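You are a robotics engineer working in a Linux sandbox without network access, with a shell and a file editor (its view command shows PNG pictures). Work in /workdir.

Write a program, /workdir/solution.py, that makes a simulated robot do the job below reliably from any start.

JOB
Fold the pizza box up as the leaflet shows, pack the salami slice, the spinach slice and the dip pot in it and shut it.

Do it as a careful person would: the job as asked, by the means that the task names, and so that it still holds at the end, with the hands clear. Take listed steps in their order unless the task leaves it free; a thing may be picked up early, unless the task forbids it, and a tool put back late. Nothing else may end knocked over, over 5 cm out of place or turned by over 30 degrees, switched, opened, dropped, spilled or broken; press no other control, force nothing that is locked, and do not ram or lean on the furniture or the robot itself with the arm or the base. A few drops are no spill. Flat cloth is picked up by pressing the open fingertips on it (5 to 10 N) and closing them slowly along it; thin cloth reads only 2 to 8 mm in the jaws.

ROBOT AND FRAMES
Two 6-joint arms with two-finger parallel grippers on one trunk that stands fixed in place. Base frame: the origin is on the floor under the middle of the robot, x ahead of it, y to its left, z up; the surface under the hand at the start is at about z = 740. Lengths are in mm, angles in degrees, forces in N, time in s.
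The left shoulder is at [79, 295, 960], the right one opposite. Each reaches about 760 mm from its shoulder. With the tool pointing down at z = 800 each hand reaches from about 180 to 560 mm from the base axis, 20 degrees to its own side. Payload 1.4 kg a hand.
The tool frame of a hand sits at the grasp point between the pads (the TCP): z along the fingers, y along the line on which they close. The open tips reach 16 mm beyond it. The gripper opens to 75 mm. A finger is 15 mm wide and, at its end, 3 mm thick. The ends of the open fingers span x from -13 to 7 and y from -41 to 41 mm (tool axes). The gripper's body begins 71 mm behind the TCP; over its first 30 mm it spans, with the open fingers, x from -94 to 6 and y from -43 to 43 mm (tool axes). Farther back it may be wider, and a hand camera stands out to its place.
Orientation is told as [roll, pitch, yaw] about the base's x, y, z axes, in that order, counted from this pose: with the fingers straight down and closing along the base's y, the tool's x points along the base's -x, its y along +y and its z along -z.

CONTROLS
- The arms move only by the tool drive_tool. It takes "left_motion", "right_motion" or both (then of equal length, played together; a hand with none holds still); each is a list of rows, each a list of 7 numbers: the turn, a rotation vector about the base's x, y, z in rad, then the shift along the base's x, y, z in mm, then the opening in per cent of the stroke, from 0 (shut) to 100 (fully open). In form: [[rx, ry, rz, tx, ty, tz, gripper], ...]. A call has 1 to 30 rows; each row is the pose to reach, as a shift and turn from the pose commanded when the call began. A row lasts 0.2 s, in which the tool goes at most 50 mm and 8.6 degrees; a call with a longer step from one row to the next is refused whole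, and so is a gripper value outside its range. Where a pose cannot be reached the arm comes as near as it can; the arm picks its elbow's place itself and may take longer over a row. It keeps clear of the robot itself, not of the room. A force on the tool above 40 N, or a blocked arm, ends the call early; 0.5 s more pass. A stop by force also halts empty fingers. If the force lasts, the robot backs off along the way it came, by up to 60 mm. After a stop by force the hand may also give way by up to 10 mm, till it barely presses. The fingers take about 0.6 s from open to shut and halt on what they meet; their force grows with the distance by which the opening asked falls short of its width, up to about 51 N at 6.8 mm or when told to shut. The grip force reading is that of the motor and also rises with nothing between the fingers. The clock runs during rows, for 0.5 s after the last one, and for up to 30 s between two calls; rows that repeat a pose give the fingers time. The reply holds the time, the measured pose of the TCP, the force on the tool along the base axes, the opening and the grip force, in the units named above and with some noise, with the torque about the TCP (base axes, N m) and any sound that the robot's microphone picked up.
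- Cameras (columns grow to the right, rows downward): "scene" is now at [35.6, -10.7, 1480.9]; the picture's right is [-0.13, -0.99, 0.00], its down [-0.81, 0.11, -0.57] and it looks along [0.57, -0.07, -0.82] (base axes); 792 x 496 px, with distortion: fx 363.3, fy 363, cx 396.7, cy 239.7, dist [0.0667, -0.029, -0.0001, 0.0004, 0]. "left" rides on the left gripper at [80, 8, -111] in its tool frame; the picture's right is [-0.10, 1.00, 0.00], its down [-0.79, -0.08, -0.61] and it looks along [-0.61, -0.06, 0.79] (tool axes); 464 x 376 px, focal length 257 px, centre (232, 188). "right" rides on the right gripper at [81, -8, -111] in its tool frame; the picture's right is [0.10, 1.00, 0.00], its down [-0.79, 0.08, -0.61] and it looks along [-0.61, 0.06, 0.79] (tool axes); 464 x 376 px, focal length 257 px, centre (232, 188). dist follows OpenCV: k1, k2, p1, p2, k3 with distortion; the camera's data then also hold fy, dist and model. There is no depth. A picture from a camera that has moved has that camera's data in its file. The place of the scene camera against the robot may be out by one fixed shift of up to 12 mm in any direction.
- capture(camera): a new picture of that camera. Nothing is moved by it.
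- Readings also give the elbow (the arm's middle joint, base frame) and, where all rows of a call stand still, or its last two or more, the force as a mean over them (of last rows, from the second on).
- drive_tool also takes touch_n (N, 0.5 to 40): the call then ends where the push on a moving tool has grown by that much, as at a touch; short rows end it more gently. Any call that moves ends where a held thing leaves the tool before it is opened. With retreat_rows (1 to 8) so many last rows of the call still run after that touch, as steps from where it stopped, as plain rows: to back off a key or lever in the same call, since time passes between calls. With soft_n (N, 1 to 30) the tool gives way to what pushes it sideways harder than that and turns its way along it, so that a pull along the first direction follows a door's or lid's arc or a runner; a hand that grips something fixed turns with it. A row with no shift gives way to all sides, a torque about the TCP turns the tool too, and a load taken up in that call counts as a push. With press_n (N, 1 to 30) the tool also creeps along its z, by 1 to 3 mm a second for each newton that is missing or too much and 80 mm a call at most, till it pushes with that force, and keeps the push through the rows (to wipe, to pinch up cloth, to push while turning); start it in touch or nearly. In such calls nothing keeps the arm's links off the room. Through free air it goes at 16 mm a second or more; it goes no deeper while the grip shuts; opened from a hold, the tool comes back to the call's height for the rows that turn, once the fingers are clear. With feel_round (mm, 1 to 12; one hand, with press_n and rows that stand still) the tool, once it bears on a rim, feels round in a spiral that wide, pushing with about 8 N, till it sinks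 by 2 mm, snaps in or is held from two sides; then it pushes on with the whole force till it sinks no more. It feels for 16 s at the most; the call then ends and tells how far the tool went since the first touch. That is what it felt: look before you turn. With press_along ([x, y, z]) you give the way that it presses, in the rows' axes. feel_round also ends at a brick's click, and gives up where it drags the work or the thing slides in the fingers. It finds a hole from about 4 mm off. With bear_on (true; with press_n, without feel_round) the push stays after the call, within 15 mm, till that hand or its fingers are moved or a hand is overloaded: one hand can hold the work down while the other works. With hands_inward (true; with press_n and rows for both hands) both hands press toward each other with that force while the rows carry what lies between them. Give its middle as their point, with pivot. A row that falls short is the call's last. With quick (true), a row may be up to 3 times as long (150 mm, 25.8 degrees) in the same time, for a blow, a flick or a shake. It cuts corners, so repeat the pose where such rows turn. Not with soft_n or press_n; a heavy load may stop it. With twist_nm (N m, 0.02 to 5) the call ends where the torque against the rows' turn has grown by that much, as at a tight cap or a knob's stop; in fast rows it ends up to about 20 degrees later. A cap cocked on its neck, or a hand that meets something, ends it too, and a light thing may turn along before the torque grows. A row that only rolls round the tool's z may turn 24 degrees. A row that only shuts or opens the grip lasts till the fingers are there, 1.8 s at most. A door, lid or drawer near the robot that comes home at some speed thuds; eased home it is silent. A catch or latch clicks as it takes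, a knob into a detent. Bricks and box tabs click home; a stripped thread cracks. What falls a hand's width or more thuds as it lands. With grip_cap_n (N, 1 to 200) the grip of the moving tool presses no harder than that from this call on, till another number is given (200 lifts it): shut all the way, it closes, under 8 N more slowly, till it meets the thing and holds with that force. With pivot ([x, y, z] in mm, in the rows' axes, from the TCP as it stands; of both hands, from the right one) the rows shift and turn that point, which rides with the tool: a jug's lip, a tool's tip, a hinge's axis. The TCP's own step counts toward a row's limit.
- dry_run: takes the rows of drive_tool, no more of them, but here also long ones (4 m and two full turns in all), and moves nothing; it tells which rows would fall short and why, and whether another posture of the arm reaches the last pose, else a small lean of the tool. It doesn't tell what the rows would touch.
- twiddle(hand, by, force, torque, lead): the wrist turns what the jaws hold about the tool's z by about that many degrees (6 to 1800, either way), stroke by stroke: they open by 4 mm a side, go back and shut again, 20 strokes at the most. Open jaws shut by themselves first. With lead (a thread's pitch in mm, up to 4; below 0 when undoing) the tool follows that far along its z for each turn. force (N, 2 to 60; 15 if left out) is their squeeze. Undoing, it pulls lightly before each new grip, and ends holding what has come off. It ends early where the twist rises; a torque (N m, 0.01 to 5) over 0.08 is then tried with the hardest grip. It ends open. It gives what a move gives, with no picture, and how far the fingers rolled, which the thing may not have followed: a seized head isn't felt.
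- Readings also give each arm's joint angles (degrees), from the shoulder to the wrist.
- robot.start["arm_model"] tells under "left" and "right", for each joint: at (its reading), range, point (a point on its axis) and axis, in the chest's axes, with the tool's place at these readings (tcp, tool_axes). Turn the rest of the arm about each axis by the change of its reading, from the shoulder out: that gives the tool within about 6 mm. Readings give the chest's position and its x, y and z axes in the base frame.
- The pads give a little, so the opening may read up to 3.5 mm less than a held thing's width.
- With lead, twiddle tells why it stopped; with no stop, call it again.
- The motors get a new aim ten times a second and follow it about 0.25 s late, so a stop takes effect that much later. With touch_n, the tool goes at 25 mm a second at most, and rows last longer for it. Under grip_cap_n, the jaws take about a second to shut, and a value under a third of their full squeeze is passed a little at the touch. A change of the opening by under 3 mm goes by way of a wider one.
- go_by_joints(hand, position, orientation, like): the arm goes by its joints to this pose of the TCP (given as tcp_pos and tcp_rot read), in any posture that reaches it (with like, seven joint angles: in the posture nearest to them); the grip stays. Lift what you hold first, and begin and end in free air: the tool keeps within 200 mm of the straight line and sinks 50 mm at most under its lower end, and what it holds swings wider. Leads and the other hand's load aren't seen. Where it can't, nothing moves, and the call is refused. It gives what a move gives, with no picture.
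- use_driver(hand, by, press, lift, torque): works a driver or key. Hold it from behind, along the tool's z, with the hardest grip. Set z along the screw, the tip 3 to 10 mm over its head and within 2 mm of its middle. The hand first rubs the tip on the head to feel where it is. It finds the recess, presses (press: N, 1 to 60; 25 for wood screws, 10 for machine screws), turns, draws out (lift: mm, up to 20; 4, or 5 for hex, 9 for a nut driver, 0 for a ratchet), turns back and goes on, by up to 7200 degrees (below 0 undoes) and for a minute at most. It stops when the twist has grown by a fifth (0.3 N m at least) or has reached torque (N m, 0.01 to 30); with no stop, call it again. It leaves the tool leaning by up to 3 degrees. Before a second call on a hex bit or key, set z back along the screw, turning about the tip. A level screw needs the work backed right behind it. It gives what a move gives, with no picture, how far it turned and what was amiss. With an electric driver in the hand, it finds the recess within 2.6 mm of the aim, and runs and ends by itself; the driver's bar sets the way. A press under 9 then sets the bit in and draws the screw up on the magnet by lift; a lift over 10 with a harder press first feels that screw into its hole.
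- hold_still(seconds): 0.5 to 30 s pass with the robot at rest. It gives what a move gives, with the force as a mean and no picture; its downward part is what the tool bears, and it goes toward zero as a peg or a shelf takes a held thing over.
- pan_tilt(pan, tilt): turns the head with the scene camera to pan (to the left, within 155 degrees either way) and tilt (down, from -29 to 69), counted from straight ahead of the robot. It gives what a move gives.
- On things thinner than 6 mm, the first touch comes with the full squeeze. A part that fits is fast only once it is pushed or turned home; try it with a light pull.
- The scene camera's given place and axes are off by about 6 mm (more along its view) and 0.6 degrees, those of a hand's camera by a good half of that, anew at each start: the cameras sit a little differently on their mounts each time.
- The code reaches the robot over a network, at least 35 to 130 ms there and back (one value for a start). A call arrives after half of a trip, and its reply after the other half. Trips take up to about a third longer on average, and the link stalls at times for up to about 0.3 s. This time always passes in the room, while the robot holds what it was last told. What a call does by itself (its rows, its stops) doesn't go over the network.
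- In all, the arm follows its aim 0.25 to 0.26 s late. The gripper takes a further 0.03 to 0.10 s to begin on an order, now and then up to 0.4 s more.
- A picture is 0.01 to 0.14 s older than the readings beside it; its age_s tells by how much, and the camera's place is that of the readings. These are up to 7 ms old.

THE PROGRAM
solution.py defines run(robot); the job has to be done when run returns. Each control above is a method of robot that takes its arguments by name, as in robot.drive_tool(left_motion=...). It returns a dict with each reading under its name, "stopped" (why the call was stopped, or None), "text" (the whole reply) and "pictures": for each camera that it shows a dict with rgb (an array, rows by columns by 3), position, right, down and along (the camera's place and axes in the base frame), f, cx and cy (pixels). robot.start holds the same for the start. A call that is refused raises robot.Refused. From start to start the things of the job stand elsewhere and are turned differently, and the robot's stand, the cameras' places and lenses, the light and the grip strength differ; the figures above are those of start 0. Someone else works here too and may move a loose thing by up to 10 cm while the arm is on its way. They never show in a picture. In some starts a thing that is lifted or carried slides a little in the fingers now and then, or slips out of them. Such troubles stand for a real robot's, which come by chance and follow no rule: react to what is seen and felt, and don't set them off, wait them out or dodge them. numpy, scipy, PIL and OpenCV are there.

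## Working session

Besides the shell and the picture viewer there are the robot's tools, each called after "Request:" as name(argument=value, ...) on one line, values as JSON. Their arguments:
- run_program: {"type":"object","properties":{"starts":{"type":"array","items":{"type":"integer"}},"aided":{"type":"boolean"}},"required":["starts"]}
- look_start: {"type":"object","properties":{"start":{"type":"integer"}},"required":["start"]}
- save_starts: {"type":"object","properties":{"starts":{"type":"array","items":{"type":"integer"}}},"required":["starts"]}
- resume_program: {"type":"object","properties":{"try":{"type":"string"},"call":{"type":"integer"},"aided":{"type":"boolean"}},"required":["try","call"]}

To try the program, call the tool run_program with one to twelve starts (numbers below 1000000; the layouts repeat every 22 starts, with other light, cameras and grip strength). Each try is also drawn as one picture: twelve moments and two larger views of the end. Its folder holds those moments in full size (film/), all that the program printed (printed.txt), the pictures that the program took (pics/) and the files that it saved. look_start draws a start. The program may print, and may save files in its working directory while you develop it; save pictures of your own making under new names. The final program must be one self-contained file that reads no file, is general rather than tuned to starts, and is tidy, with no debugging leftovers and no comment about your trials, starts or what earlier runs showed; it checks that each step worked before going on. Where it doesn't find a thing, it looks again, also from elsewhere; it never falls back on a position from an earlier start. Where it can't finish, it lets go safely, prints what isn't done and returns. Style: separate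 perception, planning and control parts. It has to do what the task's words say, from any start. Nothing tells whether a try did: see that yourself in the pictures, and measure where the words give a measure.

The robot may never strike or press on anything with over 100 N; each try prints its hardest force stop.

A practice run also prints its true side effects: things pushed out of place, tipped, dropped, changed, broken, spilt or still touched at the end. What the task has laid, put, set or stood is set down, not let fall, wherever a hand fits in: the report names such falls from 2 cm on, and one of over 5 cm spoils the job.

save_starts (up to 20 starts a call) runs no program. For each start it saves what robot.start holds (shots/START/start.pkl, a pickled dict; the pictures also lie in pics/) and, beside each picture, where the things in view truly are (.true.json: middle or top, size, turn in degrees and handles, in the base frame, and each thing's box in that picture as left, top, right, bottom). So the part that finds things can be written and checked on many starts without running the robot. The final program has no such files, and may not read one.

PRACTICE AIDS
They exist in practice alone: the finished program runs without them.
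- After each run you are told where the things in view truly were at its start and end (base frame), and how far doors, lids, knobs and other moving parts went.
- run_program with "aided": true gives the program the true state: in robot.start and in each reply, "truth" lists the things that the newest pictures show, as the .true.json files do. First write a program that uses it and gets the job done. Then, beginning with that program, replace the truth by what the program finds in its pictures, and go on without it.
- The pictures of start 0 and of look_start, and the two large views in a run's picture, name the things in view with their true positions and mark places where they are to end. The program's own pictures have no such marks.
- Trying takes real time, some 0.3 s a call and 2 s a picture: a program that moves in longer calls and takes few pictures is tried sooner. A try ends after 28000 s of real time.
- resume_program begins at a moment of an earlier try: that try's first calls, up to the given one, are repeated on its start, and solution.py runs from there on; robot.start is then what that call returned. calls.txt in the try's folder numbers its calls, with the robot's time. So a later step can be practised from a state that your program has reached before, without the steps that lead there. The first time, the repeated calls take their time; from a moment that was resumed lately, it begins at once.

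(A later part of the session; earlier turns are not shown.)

```bash
cd /workdir; cat src/c_plan.py
```

```text
# =====================================================================================
# Planning
# =====================================================================================

@dataclass
class Key:
    """A moment of a hand's way: where a fingertip is (finger -1 or 1 along the tool's y,
    0 for the middle), the tool's axes, the gap, the force that this tip exerts,
    and by how much the jaws are told to close beyond the gap."""
    point: np.ndarray
    axes: np.ndarray
    gap: float
    force: np.ndarray = field(default_factory=NOWHERE.copy)
    finger: int = 0
    squeeze: float = 0.0

    def tip(self):
        return pose(self.axes, self.point - self.axes[:, 1] * self.finger * self.gap / 2)

    def placed(self, where):
        axes = where[:3, :3]
        return replace(self, point=carry(where, self.point), axes=axes @ self.axes, force=axes @ self.force)

    def moved(self, by, **changes):
        return replace(self, point=self.point + by, **changes)

    def but(self, **changes):
        return replace(self, **changes)

    def idle(self, above=0.0):
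        return self.moved(above * UP, force=NOWHERE)

    def outline(self):
        return [self]

    def touchdown(self):
        """Comes down softly before the force builds up."""
        return [self.idle(2), self.idle(-2), self.idle(-3), *(self.but(force=self.force * t) for t in (0.25, 0.55, 1))]


class Flap:
    """How one hand folds up a panel whose neighbour lies flat on the table, in the box frame.

    The inner fingertip pins the neighbour down like the point of a compass. The outer finger takes
    the panel's edge along as the jaws close and the hand leans over. `slide` picks the place along
    the crease, `facing` the side of the camera and `tilt` a slant along the crease."""

    INSETS, DIPS = (2.5, 1, 4.5), (1, 2.5, 0, 4)

    def __init__(self, name, facing, tilt, slide, lean=40.0):
        panel = PANELS[name]
        self.out, self.axis, self.length = panel.out, panel.axis, panel.length
        self.origin = panel.crease + slide * self.axis
        self.upright = frame(-UP * cosd(tilt) - facing * self.axis * sind(tilt), facing * self.axis)
        self.inner = -int(np.sign(self.upright[:, 1] @ self.out))
        self.stiff = name.endswith("side")
        self.lean, self.press = lean, 18.0

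    def key(self, inset, lean, gap, down=0.0, inward=0.0, squeeze=0.0):
        """The inner tip on the card, `inset` inside the crease."""
        point = self.origin - inset * self.out + (CARD / 2 + 3 * sind(max(lean, 0))) * UP
        return Key(point, turn(self.axis, lean) @ self.upright, gap, -down * UP - inward * self.out, self.inner, squeeze)

    def hover(self):
        return self.key(18, 0, STROKE).moved(85 * UP)

    def straddle(self, variant=0):
        """The inner tip by the crease and the outer tip on the table beyond the flat panel's edge."""
        return self.key(self.INSETS[variant % 3], -4 - self.DIPS[variant % 4], self.length + 9)

    def crimp(self, variant):
        """Stages, each with its grip force, that squeeze the flat panel's edge and lift it by friction.
        The variants cover the errors that are left in the hand's place and lean."""
        def keys(*leans):
            return [self.key(1, lean, self.length, 17, np.interp(lean, [-3, -1, 15, 30], [0, 3, 3, 0]), STROKE)
                    for lean in leans]

        press, dip = self.straddle(variant).but(force=-17 * UP).touchdown(), self.DIPS[variant % 4]
        rise = keys(7, 9, 11, 13, 16, *np.arange(20, self.lean + 1, 4))
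        stages = [press, keys(*[-3 - dip] * 5), keys(-1 - dip), keys(1 - dip), keys(3 - dip, 5 - dip / 2), rise]
        return list(zip(stages, (8, 8, 17, 18, 21, 23) if self.stiff else (8, 8, 14, 14, 11, 11)))

    def reach(self, angle):
        """The jaws astride the panel that rests at `angle`."""
        return self.key(min(44, STROKE - 5 - self.length * cosd(angle)), -2, STROKE)

    def stroke(self, first, last):
        """Takes the panel from its rest on to `last`, or as far as it goes before its edge would have to slip."""
        inset = min(44, STROKE - 5 - self.length * cosd(first)) - 2
        by_edge, by_face, lean, depth = [], [], -2.0, None
        for angle in np.linspace(first, last, int((last - first) / 6) + 2):
            across, rise = inset + self.length * cosd(angle), self.length * sind(angle) - CARD
            depth = depth or rise * cosd(lean) - across * sind(lean)
            rolling = atand(rise, across) - np.degrees(np.arcsin(min(depth / np.hypot(across, rise), 1)))
            if rolling > self.lean + 1 and angle < self.lean + 62:
                break
            lean = min(max(lean, rolling, (angle - 80) / 40 * self.lean), self.lean)
            gap = across * cosd(lean) + rise * sind(lean) - 2
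            if gap < 1:
                break
            if angle > lean + 90:
                gap = (inset * sind(angle) + CARD * cosd(angle)) / sind(angle - lean)
            squeeze = np.interp(angle, [50, 70, 110], [14, 8, 1.5])
            (by_edge if angle < 105 else by_face).append(self.key(inset, lean, gap, self.press, 0, squeeze))
        touch = self.reach(first).but(force=-self.press * UP).touchdown()
        return [(touch + by_edge[:1] * 3 + by_edge, 9 if self.stiff else 7)] + [(by_face, 18)] * bool(by_face)

    def release(self, stroke):
        """Lets the panel spring back while the inner tip still holds the box."""
        last = stroke[-1]
        inset = (self.origin - last.point) @ self.out
        wide = min(inset + self.length + 8, STROKE)
        keys = [self.key(inset, *stage) for stage in np.linspace([self.lean, last.gap + 5, -last.force[2]], [0, wide, 8], 9)]
        return keys + [keys[-1].idle(), keys[-1].idle(15), keys[-1].idle(60), self.hover()]

    def outline(self):
        stroke = self.stroke(60, 160)[-1][0]
        return [self.hover(), self.straddle().but(force=-17 * UP), self.key(44, 0, STROKE, self.press),
                self.key(1, self.lean, self.length, 17), self.key(18, self.lean, 60, self.press, 3), stroke[2], stroke[-1]]


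class Roll(Flap):
    """Pushes the front wall up by the inner wall's raised edge, rolls that over the ears and pinches the two."""

    LATCHED = {"front wall": 89.5, "wall top": 79, "inner wall": 100,
               "left side": 89, "right side": 89, "left front ear": 90, "right front ear": 90}
    PINCHED = {**LATCHED, "wall top": 58, "inner wall": 121}

    def __init__(self, facing, tilt, slide, rest):
        super().__init__("front wall", facing, tilt, slide)
        wall, top, inner = (rest[name] for name in ("front wall", "wall top", "inner wall"))
        if top + inner < 65:
            self.come = [self.at(-122, 70, -24, 0), self.at(-120, 8, -24, 0)]
            self.up = [self.at(-116, 0, -24, 0, 0, -1), self.at(-102, 0, -24, 0, 2, 0)]
            self.up += [self.under(angle, top + inner) for angle in np.linspace(0, 78, 14)]
            self.over = [self.upon(bend) for bend in np.linspace(38, 140, 14)]
            last = self.over[-1]
            tip = np.array([(self.origin - last.point) @ self.out, last.point[2] - CARD / 2])
            for t in np.linspace(0, 1, 9)[1:]:
                place = tip + ([8.5, 17] - tip) * [t, min(1, 1.5 * t)]
                self.over.append(self.at(*place, 0, last.gap + (10 - last.gap) * t, last.force[1] * (1 - t), -7))
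        else:
            touch = self.behind(wall, 12, -20, STROKE)
            self.come = [touch.moved(12 * self.out + 55 * UP), touch.moved(12 * self.out)]
            self.up = [touch, *sweep(self.behind, [(wall, 12, -20, STROKE, 0, 0), (90, 12, -20, STROKE, 6, 0)], 8)]
            self.over = sweep(self.behind, [(90, 12, -20, STROKE, 6, 0), (90, 12, -20, 42, 6, 0), (90, 14, -5, 40, 6, 5),
                                            (90, 24, 0, 34, 5, 10), (90, 34, 0, 20, 3, 10)])
        self.leave = [self.astride(12, 9), *(self.astride(14, gap) for gap in (24, 40, 56, 70, 70, 70)), self.astride(80, 70)]

    @staticmethod
    def way(angle):
        return np.array([-cosd(angle), sind(angle)])

    def section(self, wall, top, inner, along):
        """The inset and height of a point on the inner wall."""
        return 49 * self.way(wall) + 7 * self.way(wall + top) + along * self.way(wall + top + inner)

    def at(self, inset, height, lean, gap, inward=0.0, upward=0.0):
        return self.key(inset, lean, gap, -upward, inward).but(point=self.origin - inset * self.out + height * UP)

    def under(self, wall, raised):
        """Shut fingers push the rising walls on by the inner wall's edge."""
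        lean = np.interp(wall, [30, 78], [-24, -15])
        edge = self.section(wall, min(wall, 6), max(raised, 16 + min(wall, 14)), 47)
        return self.at(*(edge - 11 * self.way(90 + lean) - 7 * self.way(180 + lean)), lean, 0,
                       np.interp(wall, [0, 40, 78], [5, 3.5, 3]), np.interp(wall, [0, 15, 70], [0, 1.5, 0]))

    def upon(self, bend):
        """The inner fingertip bends the inner wall down and keeps the front wall upright by friction."""
        top = np.interp(bend, [38, 74, 180], [7, 16, 90])
        tip = self.section(84, top, bend - top, 37) - np.interp(bend, [35, 90], [4, 1.5]) * self.way(174 + bend)
        lever = tip - self.section(84, top, 0, 0)
        torques = [280, np.interp(bend - top, [16, 46, 140], [0, 240, 420])]
        force = np.linalg.solve([[tip[1], -tip[0]], [lever[1], -lever[0]]], torques)
        gap = max(0, tip[0] + np.interp(bend, [35, 100], [-25, 24]))
        return self.at(*tip, np.interp(bend, [35, 100], [-15, 0]), gap, *force)

    def behind(self, wall, below, lean, gap, inward=0.0, down=0.0):
        """The outer finger against the top of a front wall that has sprung back, its tip that far below it."""
        tip = 49 * self.way(wall) + 2 * self.way(wall - 90) - below * self.way(90 + lean)
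        return self.at(*tip, lean, gap, inward, -down).but(finger=-self.inner)

    def astride(self, height, gap, inward=0.0, upward=0.0):
        return self.at(3.5, height, 0, gap, inward, upward).but(finger=0)

    def seat(self, gap, height):
        """From a pinch of that width and height, the jaws ease off, slide down the two walls and close again."""
        wide, low = np.clip(max(gap + 6, height - 15), 16, 30), max(12, height - 22)
        return [*(self.astride(low + above, wide, 3, -10) for above in (16, 12, 8, 4, 0, 0, 0, 0)),
                *[self.astride(low, 9, 1, -6)] * 6]

    def outline(self):
        return [self.come[0], *self.up[::5], *self.over[4::4], self.leave[-1], self.seat(0, 0)[-1]]


def pointing(heading, tilt, roll):
    """Tool axes: fingers down, slanted by `tilt` toward `heading`; at no roll the camera trails."""
    return turn(UP, heading) @ turn(Y, -tilt) @ np.diag([-1.0, 1, -1]) @ turn(UP, roll)


class Ear:
    """The hand pinches an ear from above and turns about its crease, which keeps the side wall steady."""

    RADIUS, HEIGHT, SIDE = 33.0, 29.0, 84.0

    def __init__(self, name, facing, tilt, first, last):
        self.first, self.last = first, last
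        sx, sy = np.sign(PANELS[name].crease[:2])
        self.root = pose(turn(Y, sx * (90 - self.SIDE)), [91.5 * sx, 93.5 * sy, CARD / 2])
        self.sense, self.ahead = sx * sy, sy * Y
        self.upright = frame(self.ahead * sind(tilt) - UP * cosd(tilt), facing * self.ahead)
        self.radius = self.RADIUS + 4 * facing + 0.45 * max(0, tilt + 6 * facing - 4)

    def key(self, angle, gap=None):
        key = Key(self.radius * self.ahead + self.HEIGHT * UP, self.upright, gap or CARD, squeeze=0 if gap else STROKE)
        return key.placed(self.root @ pose(turn(UP, self.sense * angle), NOWHERE))

    def hover(self):
        return self.key(self.first, 36).idle(50)

    def reach(self):
        return [self.key(self.first, gap) for gap in (36, 36, 24, 12)]

    def fold(self, first, last):
        return [self.key(angle) for angle in np.linspace(first, last, int(abs(last - first) / 7) + 2)]

    def leave(self):
        """Goes back with the ear to about its rest before opening."""
        rest = 0.66 * (self.last - 16)
        keys = [self.key(rest, gap) for gap in (8, 16, 24, 32, 32)]
        return self.fold(self.last, rest + 4) + keys + [keys[-1].idle(50)]

    def outline(self):
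        return [self.hover(), *self.fold(self.first, self.last)[:-1:4], self.key(self.last), self.leave()[-1]]


def sweep(key, stations, steps=4):
    """Keys made from values that run evenly from station to station."""
    return [key(*values) for a, b in zip(stations, stations[1:]) for values in np.linspace(a, b, steps + 1)[1:]]


def backward(angle):
    """The direction that rises by `angle` from the way in which the flat lid lies."""
    return cosd(angle) * Y + sind(angle) * UP


def lid_crease(wall):
    return PANELS["back wall"].crease + 49 * backward(wall)


class Raise:
    """Shut fingers wedge under the lid's end, run down the lid to its crease and push the stiff back wall up."""

    def __init__(self, facing, tilt, slide, swing):
        self.upright, self.slide, self.swing = Flap("back wall", facing, tilt, 0).upright, slide, turn(UP, swing)
        behind = self.key(0, 0, 222, -7, -42)
        self.come = [behind.idle(60), behind]
        self.lift = sweep(self.key, [(0, 0, 215, -2, -42, 0, 0), (0, 0, 187, -1, -42, 0, 2), (0, 12, 186, 1, -42, 0, 2),
                                     (0, 30, 168, 3, -42, 0, 0), (0, 45, 150, 3, -48, 0, 0), (0, 65, 130, 3, -52, 0, 0),
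                                     (0, 86, 120, 3, -52, 1, 0), (0, 80, 70, 3, -52, 1, 0), (0, 64, 45, 3, -52, 1, 0),
                                     (0, 62, 9, 3, -52, 1, 0)])
        self.push = sweep(self.key, [(0, 62, 9, 3, -52, 5), (25, 50, 9, 3, -52, 8), (55, 45, 7, 3, -52, 9), (84, 42, 3, 3, -35, 9)])
        self.leave = sweep(self.key, [(84, 42, 3, 3, -35, 3), (35, 40, 5, 3, -52, 0), (0, 35, 35, 3, -52, 0),
                                      (0, 10, 120, 3, -46, 0), (0, 6, 210, 0, -42, 0)]) + self.come[:1]

    def key(self, wall, lid, along, off, lean, push=0.0, forward=0.0):
        """The fingertips `along` the lid from its crease and `off` its middle plane."""
        outward, aside = backward(wall + lid - 90), self.slide * ramp(along, 20, 110) * X
        return Key(lid_crease(wall) + along * backward(wall + lid) + off * outward + aside,
                   self.swing @ turn(X, lean) @ self.upright, 0, -push * outward - forward * Y)

    def outline(self):
        return [*self.come, *self.lift[3::4], *self.push[3::4], self.leave[7], self.leave[11]]


class Shut:
    """The fingers' slanted edges push the back wall upright and roll onto its top, where they keep it by friction.
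    Once the lid is low its wings keep the wall up, and the hand goes on to press the lid home."""

    UPRIGHT = {"back wall": 90, "lid": 57, "left back ear": 90, "right back ear": 90}
    TUCKED = 166.0

    def __init__(self, tilt, overhang):
        self.tilt = tilt
< truncated lines 287-597 >
...or hand in HANDS]
        return Task(options, cloud_of(box), needs=BEARING[:4] * 1.4)
    overhang = np.interp(box.angles["back wall"] + box.angles["lid"], [45, 60, 90], [125, 72, 0])
    moves = [(Shut(tilt, overhang), abs(tilt) * 0.2) for tilt in range(-30, 31, 10)]
    tucks = [Tuck(facing, tilt, slide) for facing in (1, -1) for tilt in range(-30, 31, 10) for slide in (-48, 48)]
    return Task(options_for(moves), cloud_of(box), [(tucks, slice(-3, None))], BEARING[:4] * 1.4)


def best_hold(room, hand, holds, where, others):
    """The best of the other hand's holds, and its margin. Upright fingers and a short lead hold most firmly."""
    arm, stages = ARMS[hand], list(zip(*(hold.outline() for hold in holds)))
    margins = np.min([room.margins(hand, keys, where, others) for keys in stages], 0)
    margins = np.minimum(margins, room.margins(hand, [key.idle(70) for key in stages[0]], where))
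    q, aim, _ = postures(arm, stages[0], where)
    leads = np.linalg.norm((arm.forward(aim) - arm.forward(q))[:, :3, 3], axis=1)
    best = np.argmax(np.minimum(margins, AMPLE + 2) - 3 * ramp(leads, 90, 125) - [5 * np.hypot(*key.axes[:2, 2]) for key in stages[0]])
    return holds[best], margins[best]


def choose(room, task, where):
    """The best option for the box as it lies, with the other hand's holds."""
    options = [replace(option, margin=room.rate(option.hand, option.keys, where[None])[0]) for option in task.options]
    options.sort(key=Option.score, reverse=True)
    best, lid = replace(options[0], margin=-np.inf), obstacles_of(carry(where, task.cloud[task.cloud[:, 2] > 110]))
    for option in options[:10 if task.helps else 80]:
        if option.score() > best.score() and option.margin > 0:
            arm = ARMS[option.hand]
            for holds, part in task.helps:
                swept = obstacles_of(bulk(arm, *postures(arm, option.keys[part], where)), arm.radii)
                hold, margin = best_hold(room, other_hand(option.hand), holds, where, np.vstack([swept, lid]))
                option.holds, option.margin = (*option.holds, hold), min(option.margin, margin)
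            if task.check:
                option.margin = min(option.margin, task.check(option, where))
            best = max(best, option, key=Option.score)
    return best


def slide_path(start, goal):
    return np.array([between(start, goal, share) for share in np.linspace(0, 1, 9)])


class Ways:
    """The places of a grid to which the box can be slid, and the shortest free ways there."""

    GRID = on_table(*grid(range(210, 600, 20), range(-260, 380, 20), range(0, 360, 10)).T)

    def __init__(self, room, box):
        self.room, self.cloud = room, box.cloud()
        places = np.concatenate([[box.where], self.GRID])
        space = np.concatenate([room.space(self.cloud[::3], BEARING[:4] / 2, part) for part in np.array_split(places, 20)])
        self.places = places[space >= min(space[0] - 1, 3)]
        tree = KDTree(np.column_stack([self.places[:, :2, 3], 115 * self.places[:, :2, 0]]))
        self.before = dijkstra(tree.sparse_distance_matrix(tree, 36), indices=0, return_predecessors=True)[1]

    def first_leg(self, index):
        """The farthest place on the way to a place that one straight slide reaches, or None."""
        while index > 0:
            space = self.room.space(self.cloud, BEARING[:4] / 2, slide_path(self.places[0], self.places[index]))
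            if space.min() > min(space[0], 0) - 4:
                return self.places[index]
            index = self.before[index]
        return None


def find_station(room, box, task, later):
    """The margin of a place for the box at which the task can be done well, and if possible the later ones too,
    and where to slide the box next on the way there. Far places count only if no near one will do."""
    def ratings(task, places):
        return np.max([option.score(room.rate(option.hand, option.keys, places)) for option in task.options], 0)

    def try_out(batch):
        scores = merits[batch] + ratings(task, places[batch])
        best = np.argsort(-scores)[:150]
        batch, scores, tried = batch[best], scores[best], []
        for other, weight in zip(later, (0.12, 0.05)):
            scores += weight * (ratings(other, places[batch]) - 30 * (room.space(other.cloud[::4], other.needs, places[batch]) < 8))
        while len(tried) < 12 and scores.max(initial=-np.inf) > -100 and not (tried and tried[-1][0] > GOOD + 3):
            index = batch[scores.argmax()]
            leg = ways.first_leg(index)
            if leg is not None:
                tried.append((choose(room, task, places[index]).margin, leg))
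            offsets = invert(places[index]) @ places[batch]
            scores[scores.argmax()] = -np.inf
            scores -= 3 * (np.hypot(offsets[:, 0, 3], offsets[:, 1, 3]) + 2 * np.abs(yaw_of(offsets)) < 50)
        return tried

    ways = Ways(room, box)
    places, moves = ways.places, invert(box.where) @ ways.places
    effort = np.hypot(moves[:, 0, 3], moves[:, 1, 3]) / 150 + np.abs(yaw_of(moves)) / 40
    effort += 6 * ramp((places[:, :3, 1] * unit(room.things["board"][0][:3, 3] - places[:, :3, 3])).sum(1), -0.3, 0.5)
    effort += 8 * ramp(clearance(carry(places, task.cloud[::12]), 0, task.shuns), 30, 10)
    space = np.where(ways.before >= 0, room.space(task.cloud[::4], task.needs, places), -np.inf)
    merits, order = np.minimum(space, 30) / 6 - effort, np.argsort(effort)
    free, found = order[space[order] > np.clip(np.sort(space)[-60:][0], 4, 12)], [(-np.inf, None)]
    for batch in (free[:700], free[700::1 + len(free) // 1000]):
        if len(batch) and max(margin for margin, _ in found) < ENOUGH + 1:
            found += try_out(batch)
    return max(found, key=lambda pair: pair[0])


def plan_slide(room, box, goal):
    """A hand, its hold on the box, and as much of the way to the goal as it can take the box.
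    The jaws pinch a side that stands, or else two spread fingertips press on the floor."""
    path = slide_path(box.where, goal)
    cloud, keys = box.cloud(), []
    for side in ("left side", "right side"):
        if box.angles[side] > 70:
            flaps = [Flap(side, facing, tilt, slide) for facing in (1, -1) for tilt in range(-24, 25, 12) for slide in (-40, 0, 40)]
            slant = turn(PANELS[side].axis, box.angles[side] - 90)
            keys += clear_of(cloud[cloud[:, 2] > 66], [Key(flap.origin + slant @ (30 * UP), slant @ flap.upright, 24, squeeze=STROKE)
                                                       for flap in flaps])
    keys = keys or clear_of(standing(box), [
        Key(spot, pointing(heading, tilt, 0), 60, -10 * UP) for spot in grid((-45, 0, 45), (-45, 0, 45), [CARD])
        for heading in range(0, 360, 20) for tilt in (-15, 0, 15, 30)])
    choices = []
    for hand in HANDS:
        margins = np.minimum(room.margins(hand, keys, path), room.margins(hand, [key.idle(70) for key in keys], path))
        margins = np.minimum.accumulate(margins)
        for key, column in zip(keys, margins.T):
            count = int((column > GOOD).sum())
            choices.append((8 * count + min(column[count - 1], AMPLE) - 8 * np.hypot(*key.axes[:2, 2]), count, hand, key))
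    _, count, hand, key = max(choices, key=lambda choice: choice[0])
    return hand, key, path[:count]


class Carry:
    """A food is gripped across its width, carried level at a height, and set down in its slot in the box or on the board."""

    SLOTS = {"dip pot": [(0, -54)], "slice": [(-43, 29), (43, 29)]}

    def __init__(self, size, grasp, slot, lift=78.0):
        self.grasp, self.slot, self.lift, self.down = grasp, slot, lift, grasp.placed(slot)
        self.wide = grasp.but(gap=STROKE, squeeze=0)
        self.open = self.down.but(gap=size[0] + 8, squeeze=0)
        self.load = carry(invert(grasp.tip()), grid([-0.5, 0.5], np.linspace(-0.5, 0.5, 5), [0, 1]) * size)

    def outline(self):
        return [self.open, self.open.idle(self.lift)]

    def way(self, hand, food, goal):
        """From over the food to over its slot in the frame `goal`, turning only about the vertical."""
        arm, first, last = ARMS[hand], self.grasp.placed(food), self.down.idle(self.lift).placed(goal)
        first, keys = first.idle(last.point[2] - first.point[2]), []
        for tip in arm.forward(np.linspace(arm.joints(first.tip()), arm.joints(last.tip()), 14)):
            spin = tip[:3, :3] @ first.axes.T
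            yaw = atand(spin[1, 0] - spin[0, 1], spin[0, 0] + spin[1, 1])
            keys.append(first.but(point=np.r_[tip[:2, 3], last.point[2]], axes=turn(UP, yaw) @ first.axes))
        return keys

    def margin(self, room, hand, food, goal, walls):
        """The margin from the grip to the end of the way, with these points of the box's walls and lid about."""
        way, walls = self.way(hand, food, goal), obstacles_of(walls)
        load = clearance(carry(np.array([key.tip() for key in way]), self.load), 0, walls[walls[:, 2] > TABLE + self.lift])
        return min(room.margins(hand, [self.wide.placed(food), *way], np.eye(4), walls).min(), load.min() / 2)

    def takes_up(self, hand, food):
        """The large balls of the hand as it grips."""
        arm = ARMS[hand]
        balls = obstacles_of(arm.balls(arm.joints(food @ self.grasp.tip()), STROKE), arm.radii)[:len(arm.shape)]
        return balls[balls[:, 3] >= 20]


def grasps_of(name):
    """Ways to grip a food, in its own frame, and their costs. At a far slant the camera may need the fingers raised."""
    headings, shorts = (range(0, 360, 15), (0, 6)) if name == "dip pot" else ((0, 180), (-15, 0, 15, 30))
    ways = grid(headings, (-24, -12, 0, 10, 20, 28, 35, 41, 46, 51), (0, -5, 5, -10, 10), shorts, (0, 5))
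    heights = np.interp(np.abs(ways[:, 1]), [0, 46], [3, 6]) + 28 * np.abs(sind(ways[:, 2])) + ways[:, 4]
    low = heights + 25 * np.abs(sind(ways[:, 2])) < FOODS[name][2] - 7.5
    grasps = [Key(np.array([-short, 0, height]), turn(X, lean) @ pointing(0, tilt, 0), FOODS[name][0], squeeze=STROKE)
              .placed(pose(turn(UP, 90 + heading), NOWHERE)) for (heading, tilt, lean, short, _), height in zip(ways[low], heights[low])]
    return grasps, np.abs(ways[low]) @ [0, 0.08, 0.3, 0.12, 0.3]


def reaching(room, name, count):
    """The best grips by which either hand reaches a food where it lies, with their costs."""
    (grasps, costs), where, about_it = grasps_of(name), room.things[name][0], room.around(name)
    for hand in HANDS:
        margins = np.min([about_it.margins(hand, [grasp.idle(above).but(gap=STROKE) for grasp in grasps], where)
                          for above in (0, 60)], 0)
        scores = Option(hand, None, [], costs).score(margins)
        for index in np.argsort(-scores)[:count]:
            if margins[index] > ENOUGH:
                yield hand, grasps[index], AMPLE - scores[index]


def carry_task(room, box, name, options, goal=None):
    """The task of carrying a food by one of these options, into the box or else to a slot in the frame `goal`."""
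    where, about_it, walls = room.things[name][0], room.around(name), standing(box)

    def check(option, place):
        return option.move.margin(about_it, option.hand, where, place if goal is None else goal, carry(place, walls))

    best = min(options, key=lambda option: option.cost, default=None)
    return Task(options, cloud_of(box), (), BEARING[:4] * 1.4, check, best.move.takes_up(best.hand, where) if best else ())


def pack_task(room, box, name, packed):
    """Grips that reach a food, each with the free places in the box at which the hand fits."""
    round_, walls, options = name == "dip pot", standing(box), []
    slots = Carry.SLOTS[name if round_ else "slice"]
    for other in packed.keys() - {"dip pot"}:
        slots = [max(slots, key=lambda slot: np.hypot(*(packed[other][:2, 3] - slot)))]
    for hand, grasp, cost in reaching(room, name, 6 if round_ else 16):
        for slot, yaw in itertools.product(slots, range(0, 360, 20 if round_ else 180)):
            move = Carry(FOODS[name], grasp, pose(turn(UP, yaw), [*slot, CARD]))
            if hand_room(hand, [move.open.idle(above) for above in (0, 30, 60)], walls, 2).min() > 0:
                options.append(Option(hand, move, move.outline(), cost))
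    return carry_task(room, box, name, options)


def awkwardness(name, places):
    """The distance of a food from the arm that grips it best. A slice counts as farther if it lies across the way."""
    ways = np.array([(places[..., :3, 3] - arm.base)[..., :2] for arm in ARMS.values()])
    across = (unit(ways) * places[..., :2, 0]).sum(-1) * (name != "dip pot")
    return (np.linalg.norm(ways, axis=-1) + 130 * across ** 2).min(0)


def relay_task(room, box, name):
    """Grips that take a far food to a handier place on the board. The box need only stay within reach and out of the way."""
    board, about_it, options = room.things["board"][0], room.around(name), []
    slots = on_table(*grid(range(-36, 37, 12), range(-96, 97, 12), range(0, 360, 10)).T, BOARD[2] - TABLE)
    gains = awkwardness(name, room.things[name][0]) - awkwardness(name, board @ slots)
    gains *= about_it.fixtures(carry(board @ slots, rectangle(FOODS[name], 10, 20)[0])).min(-1) > 25
    for hand, grasp, cost in reaching(room, name, 10):
        scores = gains * (about_it.rate(hand, [grasp.but(gap=STROKE), grasp.idle(60)], board @ slots) > GOOD + 1)
        if scores.max() > 20:
            move = Carry(FOODS[name], grasp, slots[scores.argmax()], 32)
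            options += [Option(hand, move, [Key(70 * UP, pointing(heading, 0, 0), 0)], cost - scores.max() / 8)
                        for heading in range(0, 360, 120)]
    return carry_task(room, box, name, options, board)


def viewpoint(room, target, earlier, postures_now, obstacles):
    """A hand and its joint angles for a look at a point from afar, from another direction than the earlier looks."""
    ray = unit([-0.36, 0, 0.93])
    keys = [Key(target - axes @ (distance * ray + [80, 0, -127]), axes, STROKE) for distance in (290, 350)
            for heading in range(0, 360, 30) for tilt in (5, 20, 35) for roll in range(0, 360, 30)
            for axes in [pointing(heading, tilt, roll)] if (axes @ ray)[2] < -0.6]
    rays = np.array([key.axes @ ray for key in keys])
    scores = -rays[:, 2] * (5 if earlier else 25)
    for view in earlier:
        scores -= 30 * ramp(rays @ unit(target - view.camera[:3, 3]), cosd(45), 1)
    behind = target + rays * (TABLE - target[2] - 40) / rays[:, 2:]
    scores -= 8 * ramp(carry(invert(room.leaflet), behind)[:, 1], -80, 0)
    choices = []
    for hand in postures_now:
        q, aim, gaps = postures(ARMS[hand], keys, np.eye(4))
        margins = room.margin(ARMS[hand], q, aim, gaps, obstacles[hand])
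        total = scores + 5 * np.minimum(margins, 8) - np.abs(q - postures_now[hand]).max(-1) / 20
        choices.append((total.max(), hand, q[total.argmax()]))
    return max(choices, key=lambda choice: choice[0])[1:]
```

```bash
cd /workdir; sed -n 285,600p src/c_plan.py
```

```text
    def __init__(self, tilt, overhang):
        self.tilt = tilt
        near = self.key(34, 42, 0, 0, 6)
        self.hover = near.moved([0, overhang + 45, 25])
        self.push = [near.moved([0, overhang + 20, 5]), near]
        self.push += sweep(self.key, [(36, 42, 0, 0), (65, 48, 4, 1), (90, 56, 7, 1), (90, 76, 7, 4), (90, 90, 6, 8), (90, 90, 3.5, 12)])
        off = self.key(86, 80, 0, 0, 3)
        self.press = off.but(point=np.array([0, 8, 52.0]), force=-6 * UP)
        self.cross = [*sweep(self.key, [(90, 90, 3.5, 12), (86, 90, 0, 0)]), off.idle(8), off.idle(45), self.press.idle(42),
                      *(self.press.idle(above) for above in (28, 20, 14, 8, 0)), self.press]

    def key(self, wall, slope, forward, down, off=CARD / 2):
        axes = frame(X * sind(self.tilt) - backward(slope) * cosd(self.tilt), backward(slope - 90))
        corner = lid_crease(wall) + backward(wall) + off * backward(wall - 90)
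        return Key(corner + axes @ [9, 0, 10], axes, 0, -forward * Y - down * UP)

    def outline(self):
        return [self.hover, *self.push[1::4], self.press, self.press.idle(70)]


class Tuck:
    """The hand first keeps the box from sliding ahead. Then the back of a finger bends the lid's flap in
    by its edge, takes that edge down behind the front wall by friction, and stays there as a shoehorn."""

    HINGE, BENT, LOW = lid_crease(90), 174.0, -1.0

    def __init__(self, facing, tilt, slide):
        self.wall, self.slide = Flap("front wall", facing, tilt, 0), slide
        self.stop = Key(np.array([0, -103, 38.0]), turn(X, 46) @ self.wall.upright, 0)
        self.come = [self.stop.moved([0, -40, 60]), self.stop.moved([0, -12, 0])]
        self.horn = self.key(self.BENT, self.LOW, 24)
        self.leave = [self.horn.moved(-by * self.horn.axes[:, 2]) for by in (0, 45, 90)]

    def key(self, distance, rise, lean, push=0.0):
        """The finger's back at the flap's edge, which lies that far from the lid's hinge and rises by that angle."""
        axes, outward = turn(X, lean) @ self.wall.upright, backward(180 - rise)
        edge = self.HINGE + distance * outward + self.slide * X
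        return Key(edge + 15 * axes[:, 2] - 7 * backward(lean), axes, 36, -push * outward, self.wall.inner)

    def bend(self, lid, flap):
        """From before the edge of the flap, with the two creases at these angles, down into the box."""
        _, back, up = PANELS["lid"].length * backward(90 + lid) + PANELS["lid flap"].length * backward(90 + lid + flap)
        distance, rise = np.hypot(back, up), atand(up, -back)
        return [self.key(distance + 30, rise, 8),
                *sweep(self.key, [(distance + 16, rise, 8, 0), (distance, rise, 8, 0), (self.BENT + 4, rise, 10, 2),
                                  (self.BENT, self.LOW, 24, 2.5)], 8)]

    def outline(self):
        return [self.stop, self.come[0], self.bend(57, 57)[0], self.horn, self.leave[-1]]


def box_distance(points, low, high):
    outside = np.maximum(low - points, points - high)
    return np.linalg.norm(np.maximum(outside, 0), axis=-1) + np.minimum(outside.max(-1), 0)


def clearance(middles, radii, obstacles):
    """The least distance from each set of balls to obstacles given as rows of x, y, z and radius."""
    if not len(obstacles):
        return np.full(middles.shape[:-2], np.inf)
    parts = np.array_split(middles.reshape(-1, 3), 1 + middles.size * len(obstacles) // 600000)
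    distances = np.concatenate([(cdist(part, obstacles[:, :3]) - obstacles[:, 3]).min(1) for part in parts])
    return (distances.reshape(middles.shape[:-1]) - radii).min(-1)


def obstacles_of(middles, radii=0.0):
    return np.concatenate([middles, (middles[..., 0] * 0 + radii)[..., None]], -1).reshape(-1, 4)


def postures(arm, keys, where):
    """Joint angles, motor aims and gaps for keys given in the frame `where` (or in each of many frames)."""
    q = arm.joints(where[..., None, :, :] @ np.array([key.tip() for key in keys]))
    forces = np.array([key.force for key in keys]) @ np.swapaxes(where[..., :3, :3], -1, -2)
    return q, arm.aim(q, forces, carry(where, [key.point for key in keys])), np.array([key.gap for key in keys])


def bulk(arm, q, aim, gap):
    """The arm's balls where it is, and where the robot's own collision check takes it to be."""
    return np.stack([arm.balls(q, gap), IDEAL_ARMS[arm.name].balls(aim, np.minimum(gap + 20, STROKE))])


class Room:
    """What the arms and the box have to keep clear of. Loose things are blocks: their underside's pose and their size."""

    LENGTH = 1190.0

    def __init__(self):
        self.leaflet = self.corner = self.depth = None
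        self.things, self.underfoot = {}, None

    def furnish(self, corner, leaflet, board):
        """The work keeps within LENGTH of the wall at the table's right end, and before the backs of the leaflet and the board."""
        self.corner, self.leaflet, self.things["board"] = corner, leaflet, (board, BOARD)
        backs = np.vstack([carry(leaflet, grid([-210, 210], [190], [0])), carry(board, rectangle(BOARD, 0, 5)[0])])
        self.depth = carry(invert(corner), backs)[:, 1].max() + 10

    def around(self, name):
        """The room as it is for a hand that comes down on this thing, to which the board is just raised ground."""
        room = copy.copy(self)
        room.things = {other: self.things[other] for other in FOODS if other in self.things and other != name}
        room.underfoot = self.things["board"][0]
        return room

    def height(self, points):
        if self.underfoot is None:
            return points[..., 2] - TABLE
        over_board = (np.abs(carry(invert(self.underfoot), points)[..., :2]) < BOARD[:2] / 2 + 20).all(-1)
        return points[..., 2] - TABLE - BOARD[2] * over_board

    @staticmethod
    def trunk(points):
        distance = box_distance(points, *BEAM)
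        for arm in ARMS.values():
            distance = np.minimum(distance, box_distance(points, arm.base - [10, 10, 70], arm.base + 10) - 45)
        return distance

    def fixtures(self, points):
        """The distance to the walls, to the loose things, and to the leaflet as a wedge behind its foot."""
        if self.leaflet is None:
            return np.inf
        x, y, z = np.moveaxis(carry(invert(self.leaflet), points), -1, 0)
        faces = np.stack([z * LEAFLET_FACE[1] - y * LEAFLET_FACE[2], z - 265, np.abs(x) - 210], -1)
        within = -box_distance(carry(invert(self.corner), points)[..., :2], [-self.LENGTH, -np.inf], [10, self.depth])
        distance = np.minimum(box_distance(faces, -np.inf, 0), within)
        for where, size in self.things.values():
            distance = np.minimum(distance, box_distance(carry(invert(where), points), -size / [2, 2, 1], size / [2, 2, 1]))
        return distance

    def margin(self, arm, q, aim, gap, others=()):
        """The least of the joints' slack in degrees and half the clearance in mm, for each posture."""
        margins = np.minimum(arm.slack(aim), arm.slack(q - arm.offsets))
        some = margins > 0
        if some.any():
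            both = bulk(arm, q[some], aim[some], np.broadcast_to(gap, some.shape)[some])
            clear = np.minimum(self.trunk(both).min(0), self.fixtures(both[0]) - 6) - arm.radii
            clear[:, 6:] = np.minimum(clear[:, 6:], (self.height(both[0]) - arm.radii)[:, 6:] * 2)
            clear = np.minimum(clear.min(-1), clearance(both, arm.radii, others).min(0) - 3)
            margins[some] = np.minimum(margins[some], clear / 2)
        return margins

    def margins(self, hand, keys, places, others=()):
        """The margin at each key, for each of the frames in which the keys may be given."""
        return self.margin(ARMS[hand], *postures(ARMS[hand], keys, places), others)

    def rate(self, hand, keys, places, others=()):
        """The margin along a way, for each of the frames in which it may be given."""
        arm = ARMS[hand]
        margins = arm.slack(arm.joints(places[:, None] @ np.array([key.tip() for key in keys]))).min(-1)
        some = margins > 0
        if some.any():
            q, aim, gaps = postures(arm, keys, places[some])
            smooth = np.abs(np.diff(q[..., 5], axis=-1)).max(-1, initial=0) < 120
            margins[some] = np.where(smooth, self.margin(arm, q, aim, gaps, others).min(-1), -50)
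        return margins

    def space(self, cloud, needs, places):
        """How far, at each place, the box's points keep from what is about, and `needs` lie on the table."""
        points = carry(places, cloud)
        free = np.minimum(self.fixtures(points), self.trunk(points) + 6 * (cloud[:, 2] < 54))
        free = np.minimum(free, carry(invert(self.corner), points)[..., 1] + 110)
        return np.minimum(free.min(-1), carry(invert(self.corner) @ places, needs)[..., 1].min(-1))

    def route(self, arm, start, goal, gap, others):
        """A way by the joints through free air, above the table's things and clear of `others`."""
        def margins(q):
            over = (arm.balls(q, gap)[..., 2] - TABLE - 45 - arm.radii).min(-1)
            return np.minimum(self.margin(arm, q, arm.aim(q), gap, others), over / 2)

        def fill(corners):
            legs = []
            for a, b in zip(corners, corners[1:]):
                tips = arm.forward(np.linspace(a, b, 9))
                way = np.linalg.norm(np.diff(tips[:, :3, 3], axis=0), axis=1).max() * 8
                spin = np.linalg.norm(to_vector(tips[1:, :3, :3] @ np.swapaxes(tips[:-1, :3, :3], 1, 2)), axis=1).max() * 8
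                legs.append(np.linspace(a, b, int(max(way / 30, spin / 7)) + 2)[1:])
            return np.vstack(legs)

        def raised(q, by):
            return q + np.array([0, -0.6, -0.4, min(1, (80 - q[3]) / by), 0, 0]) * by

        enough = min(8, margins(np.array([start, goal])).min() - 0.5)
        middle = (start + goal) / 2
        detours = [[], [raised(middle, 10)], [raised(start, 12), raised(goal, 12)],
                   [raised(start, 30), raised(goal, 30)], [raised(start, 15), PARKED, raised(goal, 15)]]
        dice = np.random.default_rng(0)
        detours += [[raised(middle, 20) + dice.normal(0, 20, 6)] for _ in range(60)]
        best = (-np.inf, None)
        for detour in detours:
            way = fill([start, *detour, goal])
            best = max(best, (margins(way).min(), way), key=lambda pair: pair[0])
            if best[0] >= enough:
                break
        return best[1]


PARKED = np.array([0, -20, 100, 70, 90, 0.0])
AMPLE, GOOD, ENOUGH = 10.0, 4.0, 1.5
BEARING = np.array([(-60, -70, 0), (60, -70, 0), (-60, 70, 0), (60, 70, 0), (0, 250, 0.0)])


@dataclass
class Option:
    """One way to do a step: the hand, its move, some keys that outline it, and how unwelcome it is."""
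    hand: str
    move: object
    keys: list
    cost: float = 0.0
    holds: tuple = ()
    margin: float = -np.inf

    def score(self, margin=None):
        margin = self.margin if margin is None else margin
        return np.clip(margin, -10, AMPLE) - self.cost - 10 * (margin < GOOD) - 20 * (margin < ENOUGH)


@dataclass
class Task:
    """All ways to do a step. Each help is a choice of keys for the other hand, with the part of the move's
    outline during which it is there. The box takes up `cloud`, and `needs` have to lie on the table.
    `check` gives a further margin for an option and a place of the box, which had better keep clear of `shuns`."""
    options: list
    cloud: np.ndarray
    helps: list = ()
    needs: np.ndarray = field(default_factory=BEARING.copy)
    check: object = None
    shuns: np.ndarray = ()

    def varied(self, variant):
        """After fruitless attempts, other options get their turn."""
        extras = np.random.default_rng(variant // 2).uniform(0, min(2 * (variant // 2), 5), len(self.options))
        return replace(self, options=[replace(option, cost=option.cost + extra) for option, extra in zip(self.options, extras)])


def cloud_of(*boxes):
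    return np.unique((np.vstack([box.cloud() for box in boxes]) / 2).round() * 2, axis=0)


def standing(*boxes):
    """Points on those parts of the box that stand up from the table, in the box frame."""
    points = cloud_of(*boxes)
    return points[points[:, 2] > 12]


def hand_room(hand, keys, points, first=6):
    """How far the hand, from its ball number `first` on, keeps from points at each key."""
    shape = ARMS[hand].shape[first:]
    middles = np.array([carry(key.tip(), shape[:, :3] + key.gap * shape[:, 4:] * Y) for key in keys])
    return clearance(middles, shape[:, 3], obstacles_of(points))


def clear_of(points, keys):
    return [key for key, room in zip(keys, hand_room("left", keys, points, 0)) if room > 12]


def floor_holds(force, rows, *boxes):
    """Ways for shut fingertips to press on the box's floor, clear of its walls."""
    return clear_of(standing(*boxes), [
        Key(spot, pointing(heading, tilt, roll), 0, -force * UP) for spot in grid((-50, 0, 50), rows, [CARD])
        for heading in range(0, 360, 45) for tilt in (8, 20, 32, 44) for roll in (-90, -45, 0, 45, 90, 180)])


def options_for(moves, walls=()):
    """Either hand's options from pairs of a move and its cost, leaving out those that touch the walls."""
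    options = [Option(hand, move, move.outline(), cost) for move, cost in moves for hand in HANDS]
    return [option for option in options if not len(walls) or hand_room(option.hand, option.keys, walls).min() > 4]


def flap_task(box, name):
    stiff = name.endswith("side")
    slides = [0] if name == "inner wall" else (-50, 0, 50) if stiff else (-25, 0, 25)
    moves = [(Flap(name, facing, tilt, slide, lean), abs(tilt) * 0.4 + abs(slide) * 0.05 + (40 - lean) * 0.4)
             for facing in (1, -1) for tilt in (-16, -8, 0, 8, 16) for slide in slides for lean in (40, 30)[:2 - stiff]]
    panel = PANELS[name]
    beyond = [panel.crease + (panel.length + 3) * panel.out + slide * panel.axis for slide in slides]
    return Task(options_for(moves, standing(box.folded({name: 0}))), cloud_of(box), needs=np.vstack([BEARING, beyond]))


def ear_task(box, name, last):
    """Where no hand can turn far enough at once, a part of the fold will do for a start."""
    first = box.angles[name]
    ends = [(last, 0)] + [(end, 12 - end / 20) for end in (75, 110) if end > 2 * first + 40]
    moves = [(Ear(name, facing, tilt, first, end), abs(tilt) * 0.2 + max(0, tilt + 6 * facing - 4) * 0.15 + cost)
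             for facing in (1, -1) for tilt in range(-30, 26 - 5 * facing, 10) for end, cost in ends]
    holds = floor_holds(12, (-45, 0, 45), *(box.folded({name: angle}) for angle in (0, 90, last)))
    return Task(options_for(moves), cloud_of(box), [(holds, slice(None))])


def roll_task(box):
    moves = [(Roll(facing, tilt, slide, box.angles), abs(tilt) * 0.15 + abs(slide) * 0.03)
             for facing in (1, -1) for tilt in range(-20, 21, 10) for slide in (-35, 0, 35)]
    holds = floor_holds(16, (15, 40, 65), box, box.folded({"front wall": 84, "wall top": 30, "inner wall": 66}))
    axes = [pointing(heading, tilt, roll) for heading in range(0, 360, 30) for tilt in (8, 16, 24) for roll in range(-180, 180, 15)]
    presses = [Key(np.array([x, -91, 54.0]), each, 0, -25 * UP) for x in (-72, -55, 55, 72) for each in axes if abs(each[0, 0]) < 0.6]
    return Task(options_for(moves), cloud_of(box), [(holds, slice(None)), (presses, slice(-1, None))],
                np.vstack([BEARING, [(-35, -210, 0), (35, -210, 0)]]))


def raise_task(room, box):
    def check(option, place):
        return room.margins(option.hand, option.move.lift + option.move.push + option.move.leave, place).min()

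    moves = [(Raise(facing, tilt, -facing * slide, -facing * swing), np.abs([tilt, slide, swing]) @ [0.2, 0.03, 0.1])
             for facing, tilt, slide, swing in grid((1, -1), (-10, 0, 10, 20), (-40, 0, 30, 60), (-17, 0, 17, 32))]
    stages = [box.folded({"back wall": wall, "lid": lid}) for wall, lid in ((0, 0), (0, 20), (0, 45), (88, 28))]
    return Task(options_for(moves), cloud_of(*stages), [(floor_holds(17, (-40, -20, 0), stages[-1]), slice(None))], check=check)


def shut_task(box):
    """A lid whose flap is in already needs only be pressed home."""
    if box.angles["back wall"] + box.angles["lid"] >= Shut.TUCKED:
        presses = [(Key(np.array([0, -50, 52.0]), pointing(heading, tilt, roll), 0, -3 * UP), tilt * 0.1)
                   for heading in range(0, 360, 60) for tilt in (10, 30) for roll in (-60, 60)]
        options = [Option(hand, key, [key, key.idle(70)], cost) for key, cost in presses for hand in HANDS]
        return Task(options, cloud_of(box), needs=BEARING[:4] * 1.4)
    overhang = np.interp(box.angles["back wall"] + box.angles["lid"], [45, 60, 90], [125, 72, 0])
    moves = [(Shut(tilt, overhang), abs(tilt) * 0.2) for tilt in range(-30, 31, 10)]
```

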